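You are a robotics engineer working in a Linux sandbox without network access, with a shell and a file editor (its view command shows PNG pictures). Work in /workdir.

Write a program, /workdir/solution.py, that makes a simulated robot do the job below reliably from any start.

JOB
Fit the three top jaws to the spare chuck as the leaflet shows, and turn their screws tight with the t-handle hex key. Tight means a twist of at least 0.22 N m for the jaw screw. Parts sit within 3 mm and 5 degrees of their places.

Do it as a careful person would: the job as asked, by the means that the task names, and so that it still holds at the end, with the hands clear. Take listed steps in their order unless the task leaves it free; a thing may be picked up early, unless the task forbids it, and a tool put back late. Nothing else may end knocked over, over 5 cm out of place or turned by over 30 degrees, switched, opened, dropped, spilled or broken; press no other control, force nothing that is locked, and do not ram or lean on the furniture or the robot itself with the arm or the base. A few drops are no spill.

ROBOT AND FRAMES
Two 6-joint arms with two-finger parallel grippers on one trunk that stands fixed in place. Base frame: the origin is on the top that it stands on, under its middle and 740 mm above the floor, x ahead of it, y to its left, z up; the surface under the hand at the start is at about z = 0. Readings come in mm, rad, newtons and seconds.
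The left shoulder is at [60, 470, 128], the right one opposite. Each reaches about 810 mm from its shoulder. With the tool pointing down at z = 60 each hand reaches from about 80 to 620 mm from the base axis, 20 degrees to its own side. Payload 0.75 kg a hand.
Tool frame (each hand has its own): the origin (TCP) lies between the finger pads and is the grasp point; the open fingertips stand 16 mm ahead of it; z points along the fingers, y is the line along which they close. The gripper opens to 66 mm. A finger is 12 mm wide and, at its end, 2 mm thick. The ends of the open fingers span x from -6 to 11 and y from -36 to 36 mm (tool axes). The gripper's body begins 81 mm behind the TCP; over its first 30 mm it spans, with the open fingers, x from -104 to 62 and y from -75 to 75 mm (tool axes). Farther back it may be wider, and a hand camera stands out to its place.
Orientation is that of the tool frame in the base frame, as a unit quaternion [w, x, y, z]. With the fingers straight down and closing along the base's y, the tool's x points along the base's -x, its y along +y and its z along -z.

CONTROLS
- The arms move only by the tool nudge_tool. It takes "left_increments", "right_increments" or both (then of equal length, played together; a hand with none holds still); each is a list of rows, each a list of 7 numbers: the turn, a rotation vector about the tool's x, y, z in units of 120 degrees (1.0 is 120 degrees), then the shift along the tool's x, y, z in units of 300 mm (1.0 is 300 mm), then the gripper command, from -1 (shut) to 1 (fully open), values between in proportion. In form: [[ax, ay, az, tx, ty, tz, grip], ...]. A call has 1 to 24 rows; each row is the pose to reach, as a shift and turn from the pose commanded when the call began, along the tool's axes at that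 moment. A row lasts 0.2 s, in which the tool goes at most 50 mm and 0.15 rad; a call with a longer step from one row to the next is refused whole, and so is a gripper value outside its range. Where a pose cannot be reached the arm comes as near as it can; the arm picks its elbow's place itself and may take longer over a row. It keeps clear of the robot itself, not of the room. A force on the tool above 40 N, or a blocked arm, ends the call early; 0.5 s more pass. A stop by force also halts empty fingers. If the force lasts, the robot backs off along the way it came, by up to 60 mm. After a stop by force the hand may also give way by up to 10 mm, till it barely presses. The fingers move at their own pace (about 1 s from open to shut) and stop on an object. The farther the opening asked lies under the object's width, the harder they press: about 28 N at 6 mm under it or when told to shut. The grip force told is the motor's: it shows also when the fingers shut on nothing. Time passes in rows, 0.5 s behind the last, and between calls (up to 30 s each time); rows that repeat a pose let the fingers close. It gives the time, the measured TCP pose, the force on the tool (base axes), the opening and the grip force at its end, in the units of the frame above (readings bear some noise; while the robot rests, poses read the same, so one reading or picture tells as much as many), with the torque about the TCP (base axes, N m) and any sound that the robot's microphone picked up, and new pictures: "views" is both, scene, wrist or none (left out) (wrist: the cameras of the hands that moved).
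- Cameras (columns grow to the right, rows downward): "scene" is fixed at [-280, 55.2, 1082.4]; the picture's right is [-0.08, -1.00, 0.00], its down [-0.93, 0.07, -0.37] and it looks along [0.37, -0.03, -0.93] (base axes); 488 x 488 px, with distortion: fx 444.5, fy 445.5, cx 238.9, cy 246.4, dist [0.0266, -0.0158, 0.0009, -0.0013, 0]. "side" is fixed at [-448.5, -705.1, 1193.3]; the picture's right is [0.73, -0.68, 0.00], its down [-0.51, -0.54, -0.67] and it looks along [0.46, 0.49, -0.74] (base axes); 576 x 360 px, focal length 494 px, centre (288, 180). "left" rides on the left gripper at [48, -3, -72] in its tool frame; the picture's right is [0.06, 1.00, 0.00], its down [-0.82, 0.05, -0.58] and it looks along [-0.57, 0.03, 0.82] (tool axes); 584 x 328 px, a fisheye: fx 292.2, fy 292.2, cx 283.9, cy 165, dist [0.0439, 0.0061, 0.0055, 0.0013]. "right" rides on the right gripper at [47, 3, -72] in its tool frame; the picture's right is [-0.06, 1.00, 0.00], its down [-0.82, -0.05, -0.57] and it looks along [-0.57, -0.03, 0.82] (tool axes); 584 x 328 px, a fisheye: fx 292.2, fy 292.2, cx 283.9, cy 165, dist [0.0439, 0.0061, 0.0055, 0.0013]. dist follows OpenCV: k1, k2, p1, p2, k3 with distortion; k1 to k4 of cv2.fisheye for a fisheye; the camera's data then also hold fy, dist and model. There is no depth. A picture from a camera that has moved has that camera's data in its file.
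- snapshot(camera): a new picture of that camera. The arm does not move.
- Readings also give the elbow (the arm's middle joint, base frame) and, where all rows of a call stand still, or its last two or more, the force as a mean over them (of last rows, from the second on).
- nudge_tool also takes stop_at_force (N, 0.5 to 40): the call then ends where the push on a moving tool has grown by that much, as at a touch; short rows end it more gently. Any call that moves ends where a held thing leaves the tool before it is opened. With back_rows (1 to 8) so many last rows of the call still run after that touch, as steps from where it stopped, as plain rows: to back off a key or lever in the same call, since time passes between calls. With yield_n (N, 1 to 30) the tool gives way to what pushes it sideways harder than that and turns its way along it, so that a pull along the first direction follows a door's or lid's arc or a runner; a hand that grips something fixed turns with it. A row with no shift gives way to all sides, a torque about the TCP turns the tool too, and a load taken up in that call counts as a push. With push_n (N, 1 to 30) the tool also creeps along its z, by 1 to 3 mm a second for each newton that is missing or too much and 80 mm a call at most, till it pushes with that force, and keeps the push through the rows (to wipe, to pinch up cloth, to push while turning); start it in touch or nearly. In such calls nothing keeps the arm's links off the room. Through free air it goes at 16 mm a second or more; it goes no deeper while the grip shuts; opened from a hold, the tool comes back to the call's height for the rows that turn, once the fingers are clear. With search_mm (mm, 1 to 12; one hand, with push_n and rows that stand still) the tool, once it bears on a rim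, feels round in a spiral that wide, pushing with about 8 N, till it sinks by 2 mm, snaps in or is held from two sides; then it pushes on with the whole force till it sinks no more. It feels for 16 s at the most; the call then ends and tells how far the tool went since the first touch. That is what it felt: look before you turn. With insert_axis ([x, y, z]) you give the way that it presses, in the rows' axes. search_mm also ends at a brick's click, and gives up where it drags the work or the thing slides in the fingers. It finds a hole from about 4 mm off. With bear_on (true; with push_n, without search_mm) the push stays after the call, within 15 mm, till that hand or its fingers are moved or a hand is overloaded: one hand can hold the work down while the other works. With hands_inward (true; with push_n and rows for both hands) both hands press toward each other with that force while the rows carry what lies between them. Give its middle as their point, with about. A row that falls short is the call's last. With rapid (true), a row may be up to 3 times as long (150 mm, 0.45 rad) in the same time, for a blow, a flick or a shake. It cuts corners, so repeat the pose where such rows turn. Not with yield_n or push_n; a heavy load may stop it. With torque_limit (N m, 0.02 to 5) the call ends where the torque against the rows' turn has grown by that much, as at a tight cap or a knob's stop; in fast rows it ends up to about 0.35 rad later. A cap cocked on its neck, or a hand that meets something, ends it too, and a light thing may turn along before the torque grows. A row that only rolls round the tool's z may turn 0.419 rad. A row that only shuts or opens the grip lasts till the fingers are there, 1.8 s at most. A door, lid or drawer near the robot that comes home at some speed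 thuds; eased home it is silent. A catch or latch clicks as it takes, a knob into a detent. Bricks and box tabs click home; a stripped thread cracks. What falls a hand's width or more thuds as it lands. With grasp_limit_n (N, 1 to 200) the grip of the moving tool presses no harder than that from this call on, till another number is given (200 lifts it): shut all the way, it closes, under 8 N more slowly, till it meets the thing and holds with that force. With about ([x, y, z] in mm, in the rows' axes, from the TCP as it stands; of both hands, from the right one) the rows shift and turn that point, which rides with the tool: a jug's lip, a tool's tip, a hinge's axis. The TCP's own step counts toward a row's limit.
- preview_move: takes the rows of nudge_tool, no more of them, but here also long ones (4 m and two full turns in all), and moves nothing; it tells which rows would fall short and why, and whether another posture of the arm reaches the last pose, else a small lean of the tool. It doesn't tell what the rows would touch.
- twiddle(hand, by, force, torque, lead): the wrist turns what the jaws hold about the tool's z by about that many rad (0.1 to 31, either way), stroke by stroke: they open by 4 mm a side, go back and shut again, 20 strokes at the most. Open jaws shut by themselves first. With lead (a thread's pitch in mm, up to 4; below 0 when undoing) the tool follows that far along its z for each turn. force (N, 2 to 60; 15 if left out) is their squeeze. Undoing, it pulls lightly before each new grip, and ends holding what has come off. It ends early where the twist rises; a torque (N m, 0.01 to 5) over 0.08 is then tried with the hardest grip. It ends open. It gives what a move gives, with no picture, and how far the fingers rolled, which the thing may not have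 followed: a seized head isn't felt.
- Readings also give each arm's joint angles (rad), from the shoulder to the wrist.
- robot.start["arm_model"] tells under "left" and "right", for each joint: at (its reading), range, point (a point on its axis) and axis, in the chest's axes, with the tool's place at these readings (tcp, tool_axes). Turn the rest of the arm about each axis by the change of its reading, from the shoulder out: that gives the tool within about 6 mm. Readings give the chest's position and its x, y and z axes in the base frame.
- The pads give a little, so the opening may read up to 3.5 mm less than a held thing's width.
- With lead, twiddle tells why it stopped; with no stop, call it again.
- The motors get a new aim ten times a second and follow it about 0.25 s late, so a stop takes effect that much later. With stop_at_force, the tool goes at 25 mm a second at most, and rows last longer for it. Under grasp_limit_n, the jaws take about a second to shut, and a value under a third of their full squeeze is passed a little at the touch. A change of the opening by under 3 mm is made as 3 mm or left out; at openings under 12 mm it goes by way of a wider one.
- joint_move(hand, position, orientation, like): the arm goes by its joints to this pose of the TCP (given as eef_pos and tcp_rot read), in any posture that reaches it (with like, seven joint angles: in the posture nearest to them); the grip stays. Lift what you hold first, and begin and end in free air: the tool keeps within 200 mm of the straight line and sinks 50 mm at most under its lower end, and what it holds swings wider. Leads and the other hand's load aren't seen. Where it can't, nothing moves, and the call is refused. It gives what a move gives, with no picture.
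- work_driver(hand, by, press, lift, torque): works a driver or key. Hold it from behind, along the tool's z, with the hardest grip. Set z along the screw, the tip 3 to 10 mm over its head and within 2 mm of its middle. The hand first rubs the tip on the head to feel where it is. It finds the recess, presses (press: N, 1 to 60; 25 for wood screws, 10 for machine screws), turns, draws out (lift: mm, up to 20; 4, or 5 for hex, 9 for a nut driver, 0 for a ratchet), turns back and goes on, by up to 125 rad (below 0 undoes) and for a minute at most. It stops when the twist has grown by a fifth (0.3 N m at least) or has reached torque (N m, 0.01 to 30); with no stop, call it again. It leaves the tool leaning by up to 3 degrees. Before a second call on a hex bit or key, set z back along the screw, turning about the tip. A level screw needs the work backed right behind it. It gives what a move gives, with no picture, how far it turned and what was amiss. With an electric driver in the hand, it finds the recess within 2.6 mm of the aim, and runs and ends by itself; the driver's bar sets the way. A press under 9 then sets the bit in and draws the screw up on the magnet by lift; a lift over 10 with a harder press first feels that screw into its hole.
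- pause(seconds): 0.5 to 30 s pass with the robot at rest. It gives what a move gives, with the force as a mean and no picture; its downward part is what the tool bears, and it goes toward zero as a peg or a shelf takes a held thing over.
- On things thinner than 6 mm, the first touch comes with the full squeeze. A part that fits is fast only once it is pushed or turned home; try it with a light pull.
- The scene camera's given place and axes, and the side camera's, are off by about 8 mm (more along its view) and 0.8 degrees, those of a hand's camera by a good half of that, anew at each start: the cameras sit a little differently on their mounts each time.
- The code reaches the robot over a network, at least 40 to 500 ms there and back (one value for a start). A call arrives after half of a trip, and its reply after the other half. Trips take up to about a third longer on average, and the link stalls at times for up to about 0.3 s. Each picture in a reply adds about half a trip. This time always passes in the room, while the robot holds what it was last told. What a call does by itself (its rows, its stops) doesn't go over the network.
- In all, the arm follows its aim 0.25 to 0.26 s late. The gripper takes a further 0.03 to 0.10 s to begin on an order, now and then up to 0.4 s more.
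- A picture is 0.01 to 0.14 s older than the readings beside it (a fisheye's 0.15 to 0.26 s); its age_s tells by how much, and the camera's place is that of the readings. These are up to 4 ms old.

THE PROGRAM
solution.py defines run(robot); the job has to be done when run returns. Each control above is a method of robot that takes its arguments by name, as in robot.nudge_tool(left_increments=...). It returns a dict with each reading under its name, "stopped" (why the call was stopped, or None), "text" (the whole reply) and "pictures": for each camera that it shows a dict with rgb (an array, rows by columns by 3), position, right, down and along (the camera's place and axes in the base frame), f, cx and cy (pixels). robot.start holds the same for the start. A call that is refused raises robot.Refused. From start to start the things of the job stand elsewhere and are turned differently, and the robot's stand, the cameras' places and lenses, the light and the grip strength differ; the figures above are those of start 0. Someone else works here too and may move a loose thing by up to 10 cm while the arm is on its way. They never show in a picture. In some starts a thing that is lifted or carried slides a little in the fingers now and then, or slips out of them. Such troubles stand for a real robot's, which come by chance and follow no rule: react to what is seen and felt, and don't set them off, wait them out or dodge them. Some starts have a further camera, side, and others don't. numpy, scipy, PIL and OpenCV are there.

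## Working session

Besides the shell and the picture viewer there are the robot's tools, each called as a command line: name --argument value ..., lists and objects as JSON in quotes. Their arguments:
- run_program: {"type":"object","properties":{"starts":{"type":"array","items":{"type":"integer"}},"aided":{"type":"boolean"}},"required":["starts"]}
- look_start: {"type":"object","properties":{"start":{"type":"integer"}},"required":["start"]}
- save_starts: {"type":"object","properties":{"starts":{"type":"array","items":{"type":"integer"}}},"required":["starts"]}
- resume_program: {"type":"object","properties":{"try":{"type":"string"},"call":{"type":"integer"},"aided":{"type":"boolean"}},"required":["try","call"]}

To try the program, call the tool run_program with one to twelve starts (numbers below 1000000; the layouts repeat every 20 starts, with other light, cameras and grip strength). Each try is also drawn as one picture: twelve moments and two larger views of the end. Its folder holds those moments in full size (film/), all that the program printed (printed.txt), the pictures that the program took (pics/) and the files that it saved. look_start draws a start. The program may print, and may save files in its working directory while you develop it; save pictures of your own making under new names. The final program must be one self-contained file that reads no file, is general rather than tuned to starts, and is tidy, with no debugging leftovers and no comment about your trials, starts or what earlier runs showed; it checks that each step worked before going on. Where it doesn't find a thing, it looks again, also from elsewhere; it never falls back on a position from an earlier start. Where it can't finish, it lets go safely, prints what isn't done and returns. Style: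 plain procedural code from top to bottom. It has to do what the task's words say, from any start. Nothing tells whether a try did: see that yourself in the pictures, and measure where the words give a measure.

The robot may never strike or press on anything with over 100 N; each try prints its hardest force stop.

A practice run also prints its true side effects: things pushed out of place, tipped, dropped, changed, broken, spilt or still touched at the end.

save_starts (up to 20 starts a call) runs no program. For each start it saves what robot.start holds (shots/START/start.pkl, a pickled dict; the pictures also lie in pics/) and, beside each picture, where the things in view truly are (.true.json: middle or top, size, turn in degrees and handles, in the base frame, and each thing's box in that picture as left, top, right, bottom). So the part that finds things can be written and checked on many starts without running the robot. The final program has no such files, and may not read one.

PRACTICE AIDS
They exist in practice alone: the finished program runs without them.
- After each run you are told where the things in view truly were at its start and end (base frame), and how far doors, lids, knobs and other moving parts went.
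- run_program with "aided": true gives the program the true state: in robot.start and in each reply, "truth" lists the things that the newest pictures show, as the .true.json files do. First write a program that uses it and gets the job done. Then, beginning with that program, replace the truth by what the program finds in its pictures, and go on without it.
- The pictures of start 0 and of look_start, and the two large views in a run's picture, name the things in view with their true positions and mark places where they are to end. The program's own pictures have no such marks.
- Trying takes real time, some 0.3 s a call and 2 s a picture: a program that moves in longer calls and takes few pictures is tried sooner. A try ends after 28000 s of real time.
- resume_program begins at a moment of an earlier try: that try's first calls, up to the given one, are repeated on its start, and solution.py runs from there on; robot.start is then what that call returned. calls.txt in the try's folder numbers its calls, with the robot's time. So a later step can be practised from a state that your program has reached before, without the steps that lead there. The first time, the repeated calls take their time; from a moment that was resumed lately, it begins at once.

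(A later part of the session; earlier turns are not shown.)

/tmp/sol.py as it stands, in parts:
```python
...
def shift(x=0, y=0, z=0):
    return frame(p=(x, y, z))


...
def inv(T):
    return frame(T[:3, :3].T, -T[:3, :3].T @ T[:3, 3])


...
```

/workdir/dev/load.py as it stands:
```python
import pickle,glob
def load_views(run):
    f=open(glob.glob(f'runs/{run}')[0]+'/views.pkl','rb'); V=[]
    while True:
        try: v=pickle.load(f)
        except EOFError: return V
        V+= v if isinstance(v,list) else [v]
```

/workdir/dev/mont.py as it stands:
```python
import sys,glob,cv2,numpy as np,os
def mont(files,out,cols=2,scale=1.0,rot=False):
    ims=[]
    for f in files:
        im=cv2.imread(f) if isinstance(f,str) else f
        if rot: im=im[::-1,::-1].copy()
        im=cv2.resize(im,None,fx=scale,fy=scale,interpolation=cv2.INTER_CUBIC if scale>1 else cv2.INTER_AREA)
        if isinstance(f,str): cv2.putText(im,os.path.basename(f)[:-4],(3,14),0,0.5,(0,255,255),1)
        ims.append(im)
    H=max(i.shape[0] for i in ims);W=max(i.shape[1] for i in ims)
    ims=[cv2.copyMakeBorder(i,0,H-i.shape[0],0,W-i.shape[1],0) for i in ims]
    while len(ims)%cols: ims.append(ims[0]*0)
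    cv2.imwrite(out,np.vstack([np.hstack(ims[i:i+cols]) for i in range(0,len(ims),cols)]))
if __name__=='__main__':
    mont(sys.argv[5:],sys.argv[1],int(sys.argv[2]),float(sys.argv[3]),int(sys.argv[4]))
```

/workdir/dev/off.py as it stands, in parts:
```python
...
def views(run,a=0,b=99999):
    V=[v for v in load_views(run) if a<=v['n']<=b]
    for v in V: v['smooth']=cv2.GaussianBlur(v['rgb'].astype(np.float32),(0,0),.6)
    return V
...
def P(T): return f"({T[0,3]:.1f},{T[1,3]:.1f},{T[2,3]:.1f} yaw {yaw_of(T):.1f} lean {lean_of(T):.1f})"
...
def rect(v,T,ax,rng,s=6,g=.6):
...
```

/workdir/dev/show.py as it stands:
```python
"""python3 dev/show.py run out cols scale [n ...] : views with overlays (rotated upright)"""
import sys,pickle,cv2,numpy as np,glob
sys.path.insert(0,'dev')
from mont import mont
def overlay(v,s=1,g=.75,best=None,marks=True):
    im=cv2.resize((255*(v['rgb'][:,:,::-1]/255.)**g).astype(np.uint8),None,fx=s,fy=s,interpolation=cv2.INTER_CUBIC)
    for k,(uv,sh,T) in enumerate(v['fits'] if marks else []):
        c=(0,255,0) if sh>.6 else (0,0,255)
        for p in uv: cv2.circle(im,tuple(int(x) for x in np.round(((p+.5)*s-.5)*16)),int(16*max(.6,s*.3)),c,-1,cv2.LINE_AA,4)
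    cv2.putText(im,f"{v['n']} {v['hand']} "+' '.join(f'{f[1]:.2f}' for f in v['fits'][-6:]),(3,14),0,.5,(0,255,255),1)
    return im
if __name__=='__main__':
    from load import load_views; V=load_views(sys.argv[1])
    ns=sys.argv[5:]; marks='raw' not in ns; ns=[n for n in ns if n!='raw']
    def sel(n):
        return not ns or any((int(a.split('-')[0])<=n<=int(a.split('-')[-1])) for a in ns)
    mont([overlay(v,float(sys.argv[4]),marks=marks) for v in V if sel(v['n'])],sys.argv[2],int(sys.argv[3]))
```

```bash
cd /workdir; grep -E "tip|stroke|over|checkpoint" runs/025_start1/dev.txt | sed -n '/screw2/,$p' | cut -c1-120 | sed -n '30,75p'; echo; grep -E "tip|stroke|over|checkpoint" runs/025_start3/dev.txt | tail -42 | cut -c1-120
```

```text
[646 949s]    tip 0.87 miss [ 0.1  0.  -0.5] load [-1.3 -1.5 71.3] at [-0.4 -1.3 21.8]
[646 949s] stroke False False
[652 961s]    tip 0.75 miss [-1.7 -0.   3.1] load [-2.7 -0.5 68.3] at [-1.9  1.4 43.7]
[655 965s]    tip 0.87 miss [ 1.4  0.  -1.3] load [-1.9  0.6 69.5] at [-0.1 -1.7 43.7]
[659 970s] over (0.1,-0.4,31.9 yaw -128.0 lean 0.2)
[666 986s]    tip 0.89 miss [-1.9 -0.   0.8] load [-1.4 -1.2 68.7] at [-0.1 -1.2 23.5]
[666 986s] stroke False False
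[672 998s]    tip 0.73 miss [1.  0.  5.5] load [-0.6 -1.9 63.2] at [ 1.6  1.8 45.8]
[675 1002s]    tip 0.88 miss [-0.5 -0.  -0.3] load [-0.9 -2.3 63.5] at [-1.6  1.5 47. ]
[678 1007s] over (-0.1,-0.5,30.6 yaw -128.3 lean 0.3)
[685 1022s]    tip 0.83 miss [ 0.1  0.  -0.2] load [-0.9 -2.1 63.7] at [-0.2 -0.4 26.2]
[685 1022s] stroke False False
[691 1034s]    tip 0.76 miss [-1.3 -0.   1.3] load [-1.9 -1.4 62.5] at [ 0.9  3.2 41.7]
[694 1038s]    tip 0.91 miss [-0.1 -0.  -0.9] load [-2.  -1.5 63.4] at [-0.6  1.1 41.7]
[698 1044s] over (-1.8,-0.0,30.9 yaw -128.1 lean 0.3)
[719 1070s]    tip 0.83 miss [-4.6 -0.1  2.5] load [ 0.8  2.1 60.8] at [ 0.2 -0.3 25.5]
[719 1070s] stroke True True
[719 1070s] checkpoint tight719
[736 1092s]    tip 0.7 miss [0.2 0.  5.4] load [ 0.9  2.1 55.4] at [ 3.3 -0.9 49. ]
[739 1097s]    tip 0.82 miss [-2.5 -0.1 -0.3] load [-0.1 -0.2 55.7] at [ 2.8  2.2 49.5]
[743 1102s] over (0.7,-1.0,35.1 yaw -113.6 lean 0.2)
[750 1118s]    tip 0.8 miss [-1.  -0.   0.4] load [ 0.4 -1.1 55.3] at [-0.7 -0.4 24.1]
[750 1118s] stroke False False
[756 1129s]    tip 0.74 miss [0.2 0.  1.6] load [ 0.6 -1.2 53.7] at [ 1.9  1.8 45.4]
[759 1134s]    tip 0.85 miss [-0.  -0.  -1.2] load [ 0.6 -1.3 54.8] at [-0.2  0.9 44.8]
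[763 1139s] over (-1.3,1.3,33.1 yaw -113.6 lean 0.0)
[770 1155s]    tip 0.74 miss [0.5 0.  0.5] load [ 0.3 -0.8 54.3] at [ 0.2  1.5 23.5]
[770 1155s] stroke False False
[776 1167s]    tip 0.7 miss [-0.2 -0.   1.1] load [ 0.1 -0.8 53.3] at [ 1.5  2.9 43.3]
[779 1172s]    tip 0.83 miss [-0.5 -0.  -1.4] load [-0.1 -1.2 54.7] at [-0.1  2.3 43.3]
[780 1174s] over (0.1,-0.4,32.6 yaw -113.7 lean 0.1)
[787 1189s]    tip 0.72 miss [0.  0.  0.8] load [-0.1 -1.2 53.9] at [-0.1  0.5 21.9]
[787 1189s] stroke False False
[793 1201s]    tip 0.78 miss [-0.3 -0.   1.5] load [-0.4 -1.1 52.4] at [ 1.   1.6 44.8]
[796 1206s]    tip 0.82 miss [ 0.3  0.  -1.6] load [-0.3 -0.7 53.9] at [ 0.4  2.4 43.9]
[800 1211s] over (0.4,-1.2,31.0 yaw -113.8 lean 0.3)
[817 1232s]    tip 0.81 miss [-1.5 -0.   1.1] load [-0.2  0.8 52.8] at [-0.6  2.8 22.3]
[817 1232s] stroke True True
[817 1232s] checkpoint tight817
[855 1284s]    tip 0.81 miss [ 2.7 -0.1  0.6] load [-2.6  0.1 76.7] at [ 2.7  0.5 42.5]
[858 1289s]    tip 0.77 miss [ 0.4 -0.   3.7] load [-2.6 -0.3 73. ] at [ 0.   3.2 47.1]
[862 1294s] over (-0.0,-0.2,33.3 yaw -91.8 lean 0.2)
[869 1310s]    tip 0.87 miss [ 2.6 -0.1  1.4] load [-0.5 -1.9 71.6] at [ 0.3  0.5 25.4]
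[869 1310s] stroke False False
[875 1321s]    tip 0.86 miss [ 0.1 -0.   1.8] load [-0.6 -1.9 69.9] at [ 0.3 -2.6 41.7]
[878 1326s]    tip 0.8 miss [-0.7  0.  -2.3] load [-0.7 -1.2 72.2] at [ 1.4 -0.4 40.7]

[870 1130s]    tip 0.88 miss [ 0.9 -0.   2.3] load [-0.1 -1.3 76.4] at [ 0.4  0.9 24.6]
[870 1130s] stroke False False
[876 1140s]    tip 0.85 miss [-0.3  0.   0.5] load [ 0.2 -1.3 75.9] at [ 0.4 -1.8 40.2]
[879 1145s]    tip 0.89 miss [-0.6  0.  -2.7] load [ 0.2 -0.7 78.6] at [ 1.3 -1.3 38.6]
[880 1146s] over (0.1,-0.2,34.4 yaw -92.3 lean 0.3)
[887 1161s]    tip 0.83 miss [ 0.9 -0.   2.9] load [ 0.9 -1.3 75.7] at [ 1.3 -0.6 23.7]
[887 1161s] stroke False False
[893 1171s]    tip 0.89 miss [ 2.  -0.   0.7] load [-1.  -1.2 75. ] at [ 1.4 -2.7 40.5]
[896 1176s]    tip 0.9 miss [ 1.5 -0.  -4.1] load [-1.1 -2.7 79.1] at [ 3.1 -0.8 37.6]
[900 1180s] over (-0.5,-1.0,33.2 yaw -92.4 lean 0.1)
[907 1194s]    tip 0.83 miss [ 0.5 -0.   2.8] load [-0.7 -3.  76.3] at [ 0.8  1.  22.3]
[907 1194s] stroke False False
[913 1205s]    tip 0.91 miss [ 0.4 -0.   2.2] load [-1.  -3.  74.1] at [ 0.7 -5.1 41.8]
[916 1209s]    tip 0.86 miss [-0.4  0.  -3.3] load [-1.1 -2.6 77.4] at [ 2.5 -1.2 39.3]
[918 1211s] over (-0.5,-0.1,31.6 yaw -92.3 lean 0.1)
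[925 1226s]    tip 0.85 miss [-1.3  0.   2.8] load [-2.2 -1.8 74.7] at [ 0.8  0.1 21.6]
[925 1226s] stroke False False
[931 1237s]    tip 0.89 miss [ 0.6 -0.   1.5] load [-2.8 -1.8 73.1] at [ 3.6 -4.9 41.5]
[934 1241s]    tip 0.88 miss [ 0.3 -0.  -4.2] load [-2.9 -2.1 77.3] at [ 4.  -0.1 38.4]
[938 1245s] over (0.8,0.0,29.8 yaw -92.3 lean 0.1)
[945 1260s]    tip 0.85 miss [0.5 0.  2.2] load [-2.5 -2.4 75.2] at [-1.7  2.7 26.5]
[945 1260s] stroke False False
[951 1270s]    tip 0.9 miss [ 2.  -0.1  2.2] load [-4.5 -2.4 72.9] at [ 3.5 -4.  41.9]
[954 1274s]    tip 0.64 miss [ 0.9 -0.   0.5] load [-4.5 -3.3 72.4] at [ 2.6  2.8 43.2]
[958 1279s] over (-1.3,1.4,30.0 yaw -92.6 lean 0.5)
[965 1293s]    tip 0.84 miss [ 0.6  0.  -2.2] load [-4.1 -3.7 74.6] at [-1.6  2.3 26.7]
[965 1293s] stroke False False
[971 1304s]    tip 0.91 miss [ 1.  -0.   2.4] load [-5.1 -3.8 72.2] at [ 4.2 -6.7 43. ]
[974 1308s]    tip 0.6 miss [-0.4  0.  -1.2] load [-5.2 -3.3 73.3] at [ 2.9  1.2 42.6]
[976 1310s] over (-0.3,0.6,31.3 yaw -92.6 lean 0.2)
[983 1325s] stroke False False
[992 1340s]    tip 0.66 miss [-7.7 -0.1 -3.7] load [-4.8  4.3 77.1] at [-5.   4.4 36.6]
[995 1343s] over (0.1,0.6,31.1 yaw -91.6 lean 0.1)
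[1002 1358s] stroke False False
[1015 1377s] over (-1.5,0.5,30.8 yaw -92.0 lean 0.3)
[1022 1392s] stroke False False
[1032 1408s] over (-0.3,0.3,30.8 yaw -91.7 lean 0.1)
[1039 1422s] stroke False False
[1051 1440s] over (0.0,0.4,31.1 yaw -91.5 lean 0.2)
[1058 1455s] stroke False False
[1068 1471s] over (0.1,0.2,31.5 yaw -91.5 lean 0.4)
[1090 1497s] stroke True False
```

```bash
cd /workdir; python3 - <<'EOF'
exec(open('dev/off.py').read())
from show import overlay
V=views('025_start1',440,740)
R=[v for v in V if v['hand']=='right']
print([v['n'] for v in R])
sel=[v for v in R if v['n']>500][-5:]+[v for v in V if v['hand']=='left'][-1:]
mont([overlay(v,1.2) for v in sel],'v/a.png',2)
EOF
```

```text
[441, 449, 452, 457, 463, 467, 477, 485, 488, 495, 501, 505, 511, 517, 520, 529, 730]
```

View /workdir/v/a.png

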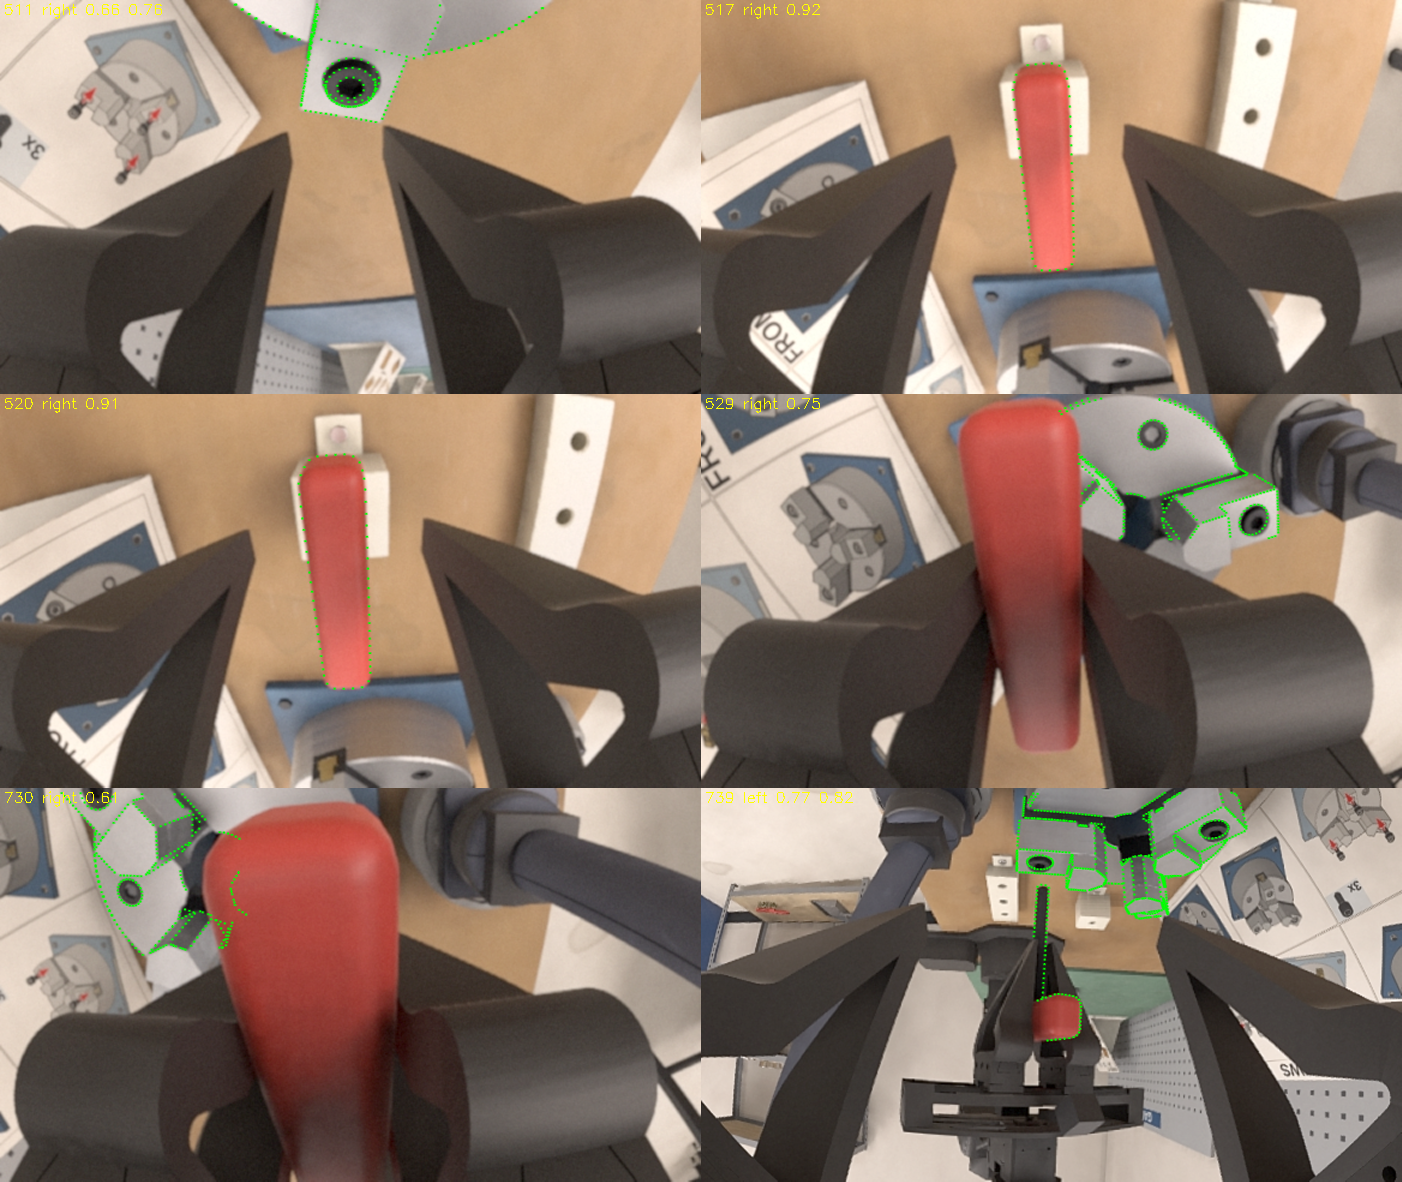

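```bash
cd /workdir; python3 - <<'EOF'
exec(open('dev/off.py').read())
V=views('025_start1',425,445)
print([(v['n'],v['hand'],P(v['camera'])) for v in V])
ims=[]
for v in [v for v in views('025_start1',728,740) if v['hand']=='left'][-1:]+[v for v in V if v['hand']=='right'][:2]:
    T=shift(180,-250,0)
    e=inv(T)@v['camera']; az=np.degrees(np.arctan2(e[1,3],e[0,3])); print(az,e[:3,3])
    near=1 if e[1,3]>0 else -1
    ims.append(rect(v,T,lambda u,w:(u,0*u,w),(-50,50,-20,110),5))
mont(ims,'v/a.png',3)
EOF
```

```text
[(429, 'right', '(85.3,-58.9,208.0 yaw 175.8 lean 133.6)'), (441, 'right', '(87.1,-59.8,209.4 yaw 177.2 lean 132.7)')]
101.30235449753327 [-92.84 464.5  246.31]
116.34906281989083 [-94.66 191.11 207.97]
116.03629637894896 [-92.91 190.18 209.36]
```

View /workdir/v/a.png

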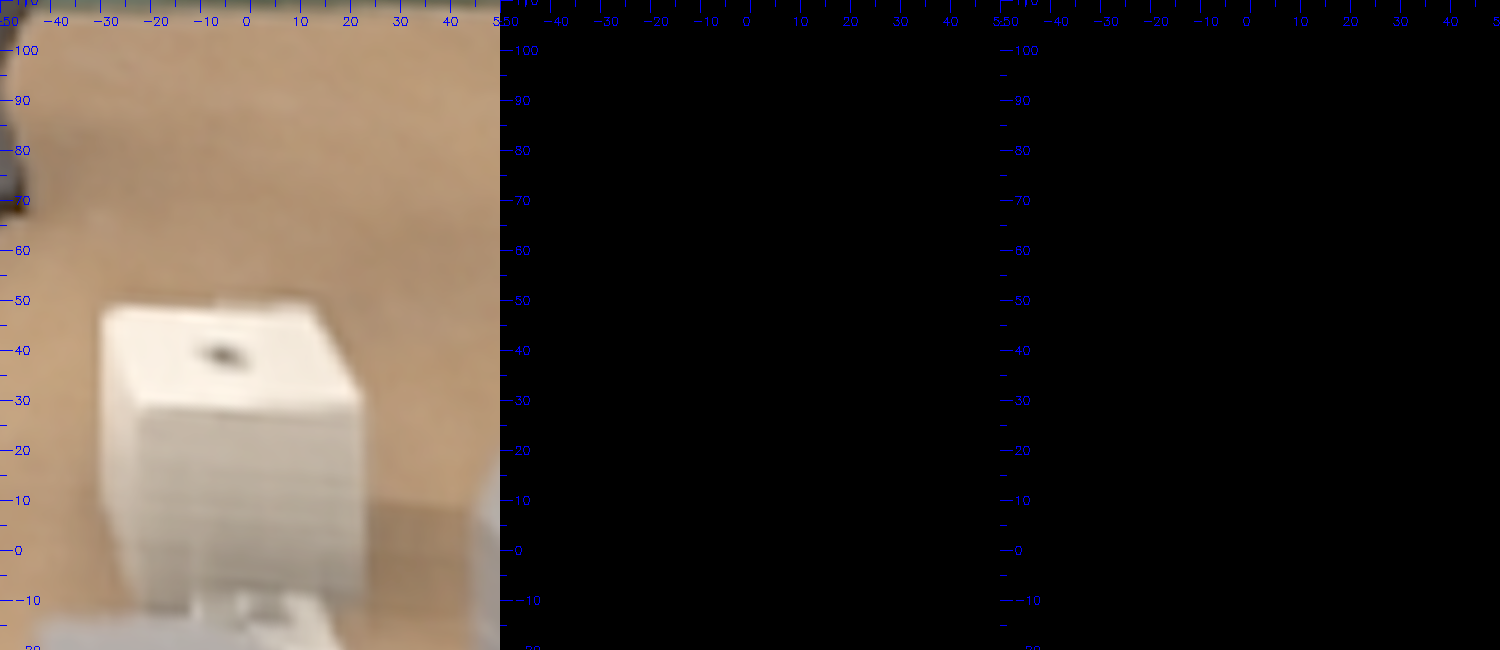

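```bash
cd /workdir && ls -la src dev && cat build.sh && wc -l src/*.py && cat src/1_geometry.py src/2_models.py
```

```text
dev:
total 208
drwxr-xr-x 2 agent agent  4096 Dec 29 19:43 .
drwxr-xr-x 9 agent agent  4096 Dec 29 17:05 ..
-rw-r--r-- 1 agent agent  3616 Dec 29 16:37 L0.py
-rw-r--r-- 1 agent agent   928 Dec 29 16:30 e1.py
-rw-r--r-- 1 agent agent  1753 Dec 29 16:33 e2.py
-rw-r--r-- 1 agent agent  1266 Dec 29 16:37 e3.py
-rw-r--r-- 1 agent agent  1797 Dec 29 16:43 e4.py
-rw-r--r-- 1 agent agent  1497 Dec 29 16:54 e5.py
-rw-r--r-- 1 agent agent  1951 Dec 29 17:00 e6.py
-rw-r--r-- 1 agent agent   777 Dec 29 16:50 f1.py
-rw-r--r-- 1 agent agent  1121 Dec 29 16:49 f2.py
-rw-r--r-- 1 agent agent  2923 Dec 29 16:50 f3.py
-rw-r--r-- 1 agent agent  1265 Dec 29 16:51 f4.py
-rw-r--r-- 1 agent agent   987 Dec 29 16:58 f5.py
-rw-r--r-- 1 agent agent  1460 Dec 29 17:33 fr.py
-rw-r--r-- 1 agent agent  1248 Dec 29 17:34 fr2.py
-rw-r--r-- 1 agent agent  1228 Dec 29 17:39 fr3.py
-rw-r--r-- 1 agent agent  1142 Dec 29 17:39 fr4.py
-rw-r--r-- 1 agent agent   704 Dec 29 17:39 fr5.py
-rw-r--r-- 1 agent agent  3149 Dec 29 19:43 hook.py
-rw-r--r-- 1 agent agent  3048 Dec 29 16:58 joint.py
-rw-r--r-- 1 agent agent  1594 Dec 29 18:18 k1.py
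-rw-r--r-- 1 agent agent   912 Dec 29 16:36 kin.py
-rw-r--r-- 1 agent agent  1833 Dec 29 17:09 leaf.py
-rw-r--r-- 1 agent agent   666 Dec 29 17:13 lg.py
-rw-r--r-- 1 agent agent  2704 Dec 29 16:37 lib0.py
-rw-r--r-- 1 agent agent   229 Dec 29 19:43 load.py
-rw-r--r-- 1 agent agent  1971 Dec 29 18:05 m2.py
-rw-r--r-- 1 agent agent  1432 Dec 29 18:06 m3.py
-rw-r--r-- 1 agent agent  2042 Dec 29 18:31 m4.py
-rw-r--r-- 1 agent agent  3829 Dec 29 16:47 models0.py
-rw-r--r-- 1 agent agent  3339 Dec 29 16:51 models1.py
-rw-r--r-- 1 agent agent   831 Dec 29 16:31 mont.py
-rw-r--r-- 1 agent agent  3584 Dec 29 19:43 off.py
-rw-r--r-- 1 agent agent  6882 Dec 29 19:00 old_9_key.txt
-rw-r--r-- 1 agent agent  1227 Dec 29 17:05 r1.py
-rw-r--r-- 1 agent agent  1385 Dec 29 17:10 r2.py
-rw-r--r-- 1 agent agent   938 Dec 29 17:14 r3.py
-rw-r--r-- 1 agent agent  1097 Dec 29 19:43 r4.py
-rw-r--r-- 1 agent agent  1429 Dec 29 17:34 r5.py
-rw-r--r-- 1 agent agent  1055 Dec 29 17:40 r6.py
-rw-r--r-- 1 agent agent   270 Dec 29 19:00 r7.py
-rw-r--r-- 1 agent agent  1286 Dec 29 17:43 s1.py
-rw-r--r-- 1 agent agent  1074 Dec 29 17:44 s2.py
-rw-r--r-- 1 agent agent  1082 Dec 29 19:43 show.py
-rw-r--r-- 1 agent agent  1215 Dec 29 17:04 t.py
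-rw-r--r-- 1 agent agent   503 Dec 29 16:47 tri.py
-rw-r--r-- 1 agent agent 11532 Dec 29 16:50 vis.py
-rw-r--r-- 1 agent agent   658 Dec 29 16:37 zoom.py

src:
total 96
drwxr-xr-x 2 agent agent 4096 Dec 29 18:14 .
drwxr-xr-x 9 agent agent 4096 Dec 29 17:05 ..
-rw-r--r-- 1 agent agent 5224 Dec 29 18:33 1_geometry.py
-rw-r--r-- 1 agent agent 5377 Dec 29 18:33 2_models.py
-rw-r--r-- 1 agent agent 8803 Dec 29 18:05 3_vision.py
-rw-r--r-- 1 agent agent 8185 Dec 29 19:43 4_arms.py
-rw-r--r-- 1 agent agent 9962 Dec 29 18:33 5_survey.py
-rw-r--r-- 1 agent agent 8576 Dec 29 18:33 6_handling.py
-rw-r--r-- 1 agent agent 8350 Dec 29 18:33 7_fitting.py
-rw-r--r-- 1 agent agent 3183 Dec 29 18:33 8_screws.py
-rw-r--r-- 1 agent agent 8686 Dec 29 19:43 9_key.py
#!/bin/bash
# usage: build.sh            -> final program
#        build.sh dev/xx.py  -> with hooks and that file
cd /workdir
cat src/[1-9]*.py > /tmp/sol.py
if [ -n "$1" ]; then cat dev/hook.py "$@" >> /tmp/sol.py; fi
python3 -m pyflakes /tmp/sol.py 2>/dev/null | grep -v redefinition | head
python3 -c "import ast;ast.parse(open('/tmp/sol.py').read())" && cp /tmp/sol.py solution.py
  172 src/1_geometry.py
   90 src/2_models.py
  177 src/3_vision.py
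  189 src/4_arms.py
  201 src/5_survey.py
  194 src/6_handling.py
  186 src/7_fitting.py
   72 src/8_screws.py
  186 src/9_key.py
 1467 total
"""Fits the three top jaws to the chuck: T-nuts, jaws, screws, then the hex key.

Lengths are in mm and poses are 4 x 4 matrices. Things are found by laying edge models over the
pictures of the hand cameras.
"""
import cv2
import numpy as np
from scipy.optimize import least_squares
from scipy.spatial import ConvexHull
from scipy.spatial.transform import Rotation


class Failed(Exception):
    """A step that could not be done."""


class Slipped(Exception):
    """What the hand held has left it."""


# ------------------------------------------------------------------ poses

def frame(R=np.eye(3), p=(0, 0, 0)):
    T = np.eye(4)
    T[:3, :3], T[:3, 3] = R, p
    return T


def shift(x=0, y=0, z=0):
    return frame(p=(x, y, z))


def turn(axis, degrees):
    c, s = np.cos(np.radians(degrees)), np.sin(np.radians(degrees))
    i, j = {"x": (1, 2), "y": (2, 0), "z": (0, 1)}[axis]
    T = np.eye(4)
    T[i, i], T[i, j], T[j, i], T[j, j] = c, -s, s, c
    return T


def inv(T):
    return frame(T[:3, :3].T, -T[:3, :3].T @ T[:3, 3])


def apply(T, points):
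    return np.asarray(points, float) @ T[:3, :3].T + T[:3, 3]


def exp(v):
    """The pose of a rotation vector (rad) and a shift."""
    return frame(Rotation.from_rotvec(v[:3]).as_matrix(), v[3:])


def log(T):
    return np.r_[Rotation.from_matrix(T[:3, :3]).as_rotvec(), T[:3, 3]]


def unit(v):
    return v / (np.linalg.norm(v, axis=-1, keepdims=True) + 1e-12)


def yaw_of(T):
    return np.degrees(np.arctan2(T[1, 0], T[0, 0]))


def lean_of(T):
    return np.degrees(np.arccos(np.clip(T[2, 2], -1, 1)))


def level(T):
    """The same place and heading, standing upright."""
    return shift(*T[:3, 3]) @ turn("z", yaw_of(T))


def apart(A, B):
    return np.linalg.norm(A[:2, 3] - B[:2, 3])


def down(tilt=0):
    """A tool that points down, with its camera toward +x and its body leaning that way by tilt degrees."""
    return turn("y", tilt) @ turn("x", 180)


# ------------------------------------------------------------------ shapes
# A shape has convex solids (rows of bounding planes), samples of its sharp edges (point, direction) and
# round bodies (clouds of points), which show only their outline.

def hull(points):
    return np.unique(np.round(ConvexHull(np.array(points, float)).equations, 6), axis=0)


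def prism(plan, z0, z1):
    return hull([(x, y, z) for x, y in plan for z in (z0, z1)])


def box(x0, x1, y0, y1, z0, z1):
    return prism([(x0, y0), (x1, y0), (x1, y1), (x0, y1)], z0, z1)


def drum(radius, z0, z1):
    return prism(ring(radius, 0, 20)[:, :2], z0, z1)


def cylinder(radius, z0, z1):
    return np.vstack([ring(radius, z, 32)[:, :3] for z in (z0, z1)])


def line(a, b, count):
    a, b = np.array(a, float), np.array(b, float)
    s = (np.arange(count)[:, None] + 1) / (count + 1)
    return np.hstack([a + s * (b - a), np.tile(unit(b - a), (count, 1))])


def ring(radius, z, count, x=0, y=0, first=0, last=360):
    a = np.radians(first + (np.arange(count) + 0.5) * (last - first) / count)
    c, s, o = np.cos(a), np.sin(a), np.zeros(count)
    return np.column_stack([x + radius * c, y + radius * s, o + z, -s, c, o])


def both_sides(edges):
    return edges + [e * [1, -1, 1, 1, -1, 1] for e in edges]


def shape(solids, edges, rounds=()):
    return {"solids": list(solids), "edges": np.vstack([np.zeros((0, 6)), *edges]), "rounds": list(rounds)}


def placed(model, T):
    e = model["edges"]
    return shape([s @ inv(T) for s in model["solids"]], [np.hstack([apply(T, e[:, :3]), e[:, 3:] @ T[:3, :3].T])],
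                 [apply(T, cloud) for cloud in model["rounds"]])


def joined(*models):
    return shape([s for m in models for s in m["solids"]], [m["edges"] for m in models],
                 [cloud for m in models for cloud in m["rounds"]])


def points_of(model):
    return np.vstack([model["edges"][:, :3], *model["rounds"]])


def outline(cloud, eye):
    """Edge samples along the outline that a convex body shows to the eye."""
    sight = cloud - eye
    axis = unit(sight.mean(0))
    flat = sight @ np.linalg.svd(axis[None])[2][1:].T / (sight @ axis)[:, None]
    corners = ConvexHull(flat).vertices
    corners = np.r_[corners, corners[0]]
    length = np.r_[0, np.cumsum(np.linalg.norm(np.diff(flat[corners], axis=0), axis=1))]
    at = np.linspace(0, length[-1], 60, endpoint=False)
    k = np.searchsorted(length, at, side="right") - 1
    a, b = cloud[corners[k]], cloud[corners[k + 1]]
    return np.hstack([a + (b - a) * ((at - length[k]) / (length[k + 1] - length[k]))[:, None], unit(b - a)])


def hidden(points, eye, solids, grow=-0.05):
    """Which points have one of the solids between them and the eye."""
    out = np.zeros(len(points), bool)
    for planes in solids:
        start = points @ planes[:, :3].T + planes[:, 3] - grow
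        rate = (eye - points) @ planes[:, :3].T
        t = -start / np.where(np.abs(rate) < 1e-9, 1e-9, rate)
        out |= np.where(rate < 0, t, 0).max(1).clip(0) < np.where(rate > -1e-9, t, 1).min(1).clip(None, 1)
    return out


def gap(points, solids):
    """About the least distance between the points and the solids."""
    return min([(points @ s[:, :3].T + s[:, 3]).max(1).min() for s in solids], default=np.inf)


def finger_shape(width):
    """The two fingers in the tool's frame."""
    h = width / 2
    tip = [(8.3, h - 0.1, 13.8), (-1.5, h - 0.1, 13.7), (8.3, h + 2, 13.8), (-1.5, h + 2, 13.7)]
    blade = tip + [(x, h + y, -40) for x in (19, -21.3) for y in (4, 25.2)]
    root = [(x, h + y, z) for x, z in ((20, -30), (29, -41), (29, -66), (-27, -66), (-21, -33)) for y in (3, 27)]
    edges = [line(tip[0], tip[1], 6), line(tip[2], (18.95, h + 25.24, -40), 40)[:30],
             line(tip[1], (-21.27, h + 5.37, -40), 40)[:36]]
    return shape([hull(np.array(p) * [1, side, 1]) for p in (blade, root) for side in (1, -1)], both_sides(edges))


def chuck_shape():
    """Origin: on the axis, level with the tops of the master jaws. One of them lies along +x."""
    w, neck, foot, inner, end, mouth = 15, 6.5, 9.2, 24.1, 53.8, 82.9
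    face, lip, floor, bottom = -7.8, -7.3, -15.4, -21.8
    sector = [(20, 15.2), *ring(80.5, 0, 14, first=7.3, last=112.7)[:, :2], (3.2, 24.9)]
    solids = [box(inner, end, -w, w, bottom, 0), box(end, mouth, -w, w, bottom, floor),
              box(36.3, 43.8, -w, w, -1, 2.7), prism(sector, -60, face)]
    for side in (1, -1):
        solids += [box(end, mouth, side * neck, side * w, lip, 0), box(end, mouth, side * foot, side * w, floor, -7)]
    edges = both_sides([
        line((inner, w, 0), (36.3, w, 0), 4), line((43.8, w, 0), (mouth, w, 0), 18),
        line((36.3, w, 2.7), (43.8, w, 2.7), 3), line((inner, w + 0.1, face), (77, w + 0.1, face), 22),
        line((end, neck, 0), (mouth, neck, 0), 14), line((mouth, neck, 0), (mouth, w, 0), 4),
        line((mouth, w, bottom), (mouth, w, 0), 9), line((mouth, neck, lip), (mouth, neck, 0), 3),
        line((mouth, foot, lip), (mouth, foot, floor), 3)])
    for x, y, z, count in ((inner, w, 0, 10), (end, neck, 0, 6), (mouth, w, bottom, 12), (mouth, foot, floor, 8),
                           (36.3, w, 2.7, 8), (43.8, w, 2.7, 8)):
        edges.append(line((x, -y, z), (x, y, z), count))
    edges += [ring(8.6, face, 24, 30, 51.96), ring(80.55, face, 40, first=13, last=107),
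              ring(82.25, face - 2.3, 40, first=13, last=107), ring(23, face, 6, first=43, last=77)]
    chuck = joined(*[placed(shape(solids, edges), turn("z", a)) for a in (0, 120, 240)])
    return shape(chuck["solids"] + [drum(82, -80, -22)], [chuck["edges"]])


def nut_shape():
    """Origin: the middle of the underside."""
    half, foot, neck, shoulder, top = 15, 8.3, 5.75, 7, 18.3
    edges = [line((-half, y, z), (half, y, z), 14)
             for y, z in ((neck, top), (neck, shoulder), (foot, shoulder), (foot, 0))]
    for x in (-half, half):
        edges += [line((x, neck, shoulder), (x, neck, top), 5), line((x, foot, 0), (x, foot, shoulder), 3),
                  line((x, neck, shoulder), (x, foot, shoulder), 1), line((x, 0, top), (x, neck, top), 4),
                  line((x, 0, 0), (x, foot, 0), 5)]
    solids = [box(-half, half, -foot, foot, 0, shoulder), box(-half, half, -neck, neck, 0, top)]
    return shape(solids, both_sides(edges) + [ring(4.72, top, 20)])


def jaw_shape():
    """Origin: the middle of the underside. The nose points to -x."""
    nose, corner, step, back, w, tip, low, high = -31.5, -21.6, -5.85, 31.5, 14.9, 4.9, 27.8, 39.8
    plan = [(nose, -tip), (corner, -w), (step, -w), (step, w), (corner, w), (nose, tip)]
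    edges = [line(*e) for e in (
        ((nose, tip, high), (corner, w, high), 7), ((corner, w, high), (step, w, high), 8),
        ((step, 0, high), (step, w, high), 6), ((nose, 0, high), (nose, tip, high), 3),
        ((step, w, low), (back, w, low), 16), ((back, 0, low), (back, w, low), 7),
        ((step, 0, low), (step, w, low), 5), ((step, w, low), (step, w, high), 4),
        ((back, w, 0), (back, w, low), 8), ((corner, w, 0), (corner, w, high), 8),
        ((nose, tip, 0), (nose, tip, high), 8), ((-9, w, 0), (back, w, 0), 8),
        ((nose, tip, 0), (corner, w, 0), 4), ((nose, 0, 0), (nose, tip, 0), 2), ((back, 6.5, 0), (back, w, 0), 3),
        ((-17.9, w, 3.3), (-9, w, 3.3), 4), ((back, 0, 3.3), (back, 6.5, 3.3), 3))]
    solids = [prism(plan, 0, high), box(step - 1, back, -w, w, 0, low)]
    return shape(solids, both_sides(edges) + [ring(9.2, low, 24, 15.1)])


def screw_shapes():
    """The head alone and the whole screw. Origin: the tip."""
    head = shape([drum(7.9, 20, 29.9)], [ring(7.9, 30, 24), ring(4.3, 30, 12)], [cylinder(8, 20, 30)])
    return head, joined(head, shape([drum(4.7, 0, 21)], [], [cylinder(4.8, 0, 20.5)]))


def key_shape():
    """Origin: the tip. The handle lies along x."""
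    size, fillet = np.array([41.7, 8.8, 10.9]), np.array([5.6, 5.1, 5.1])
    ball = unit(np.array([p for p in np.ndindex(4, 4, 4) if any(p)], float))
    corners = 2 * np.array(list(np.ndindex(2, 2, 2))) - 1
    handle = np.vstack([c * (size - fillet + fillet * ball) for c in corners]) + [0, 0, 91]
    core = np.vstack([c * (size - 0.1 - fillet * (1 - np.eye(3))) for c in corners]) + [0, 0, 91]
    return shape([hull(core), drum(3.8, 0, 81)], [], [handle, cylinder(3.9, 0, 81)])


CHUCK, NUT, JAW, KEY = chuck_shape(), nut_shape(), jaw_shape(), key_shape()
SCREW_HEAD, SCREW = screw_shapes()
CHUCK_HEIGHT = 78.3
NUT_SEAT = shift(68.8, 0, -15.4) @ turn("z", 180)
JAW_SEAT = shift(53.6, 0, 0)
HOLE = shift(68.7)
JAWED_CHUCK = joined(CHUCK, *[placed(JAW, turn("z", a) @ JAW_SEAT) for a in (0, 120, 240)])
```

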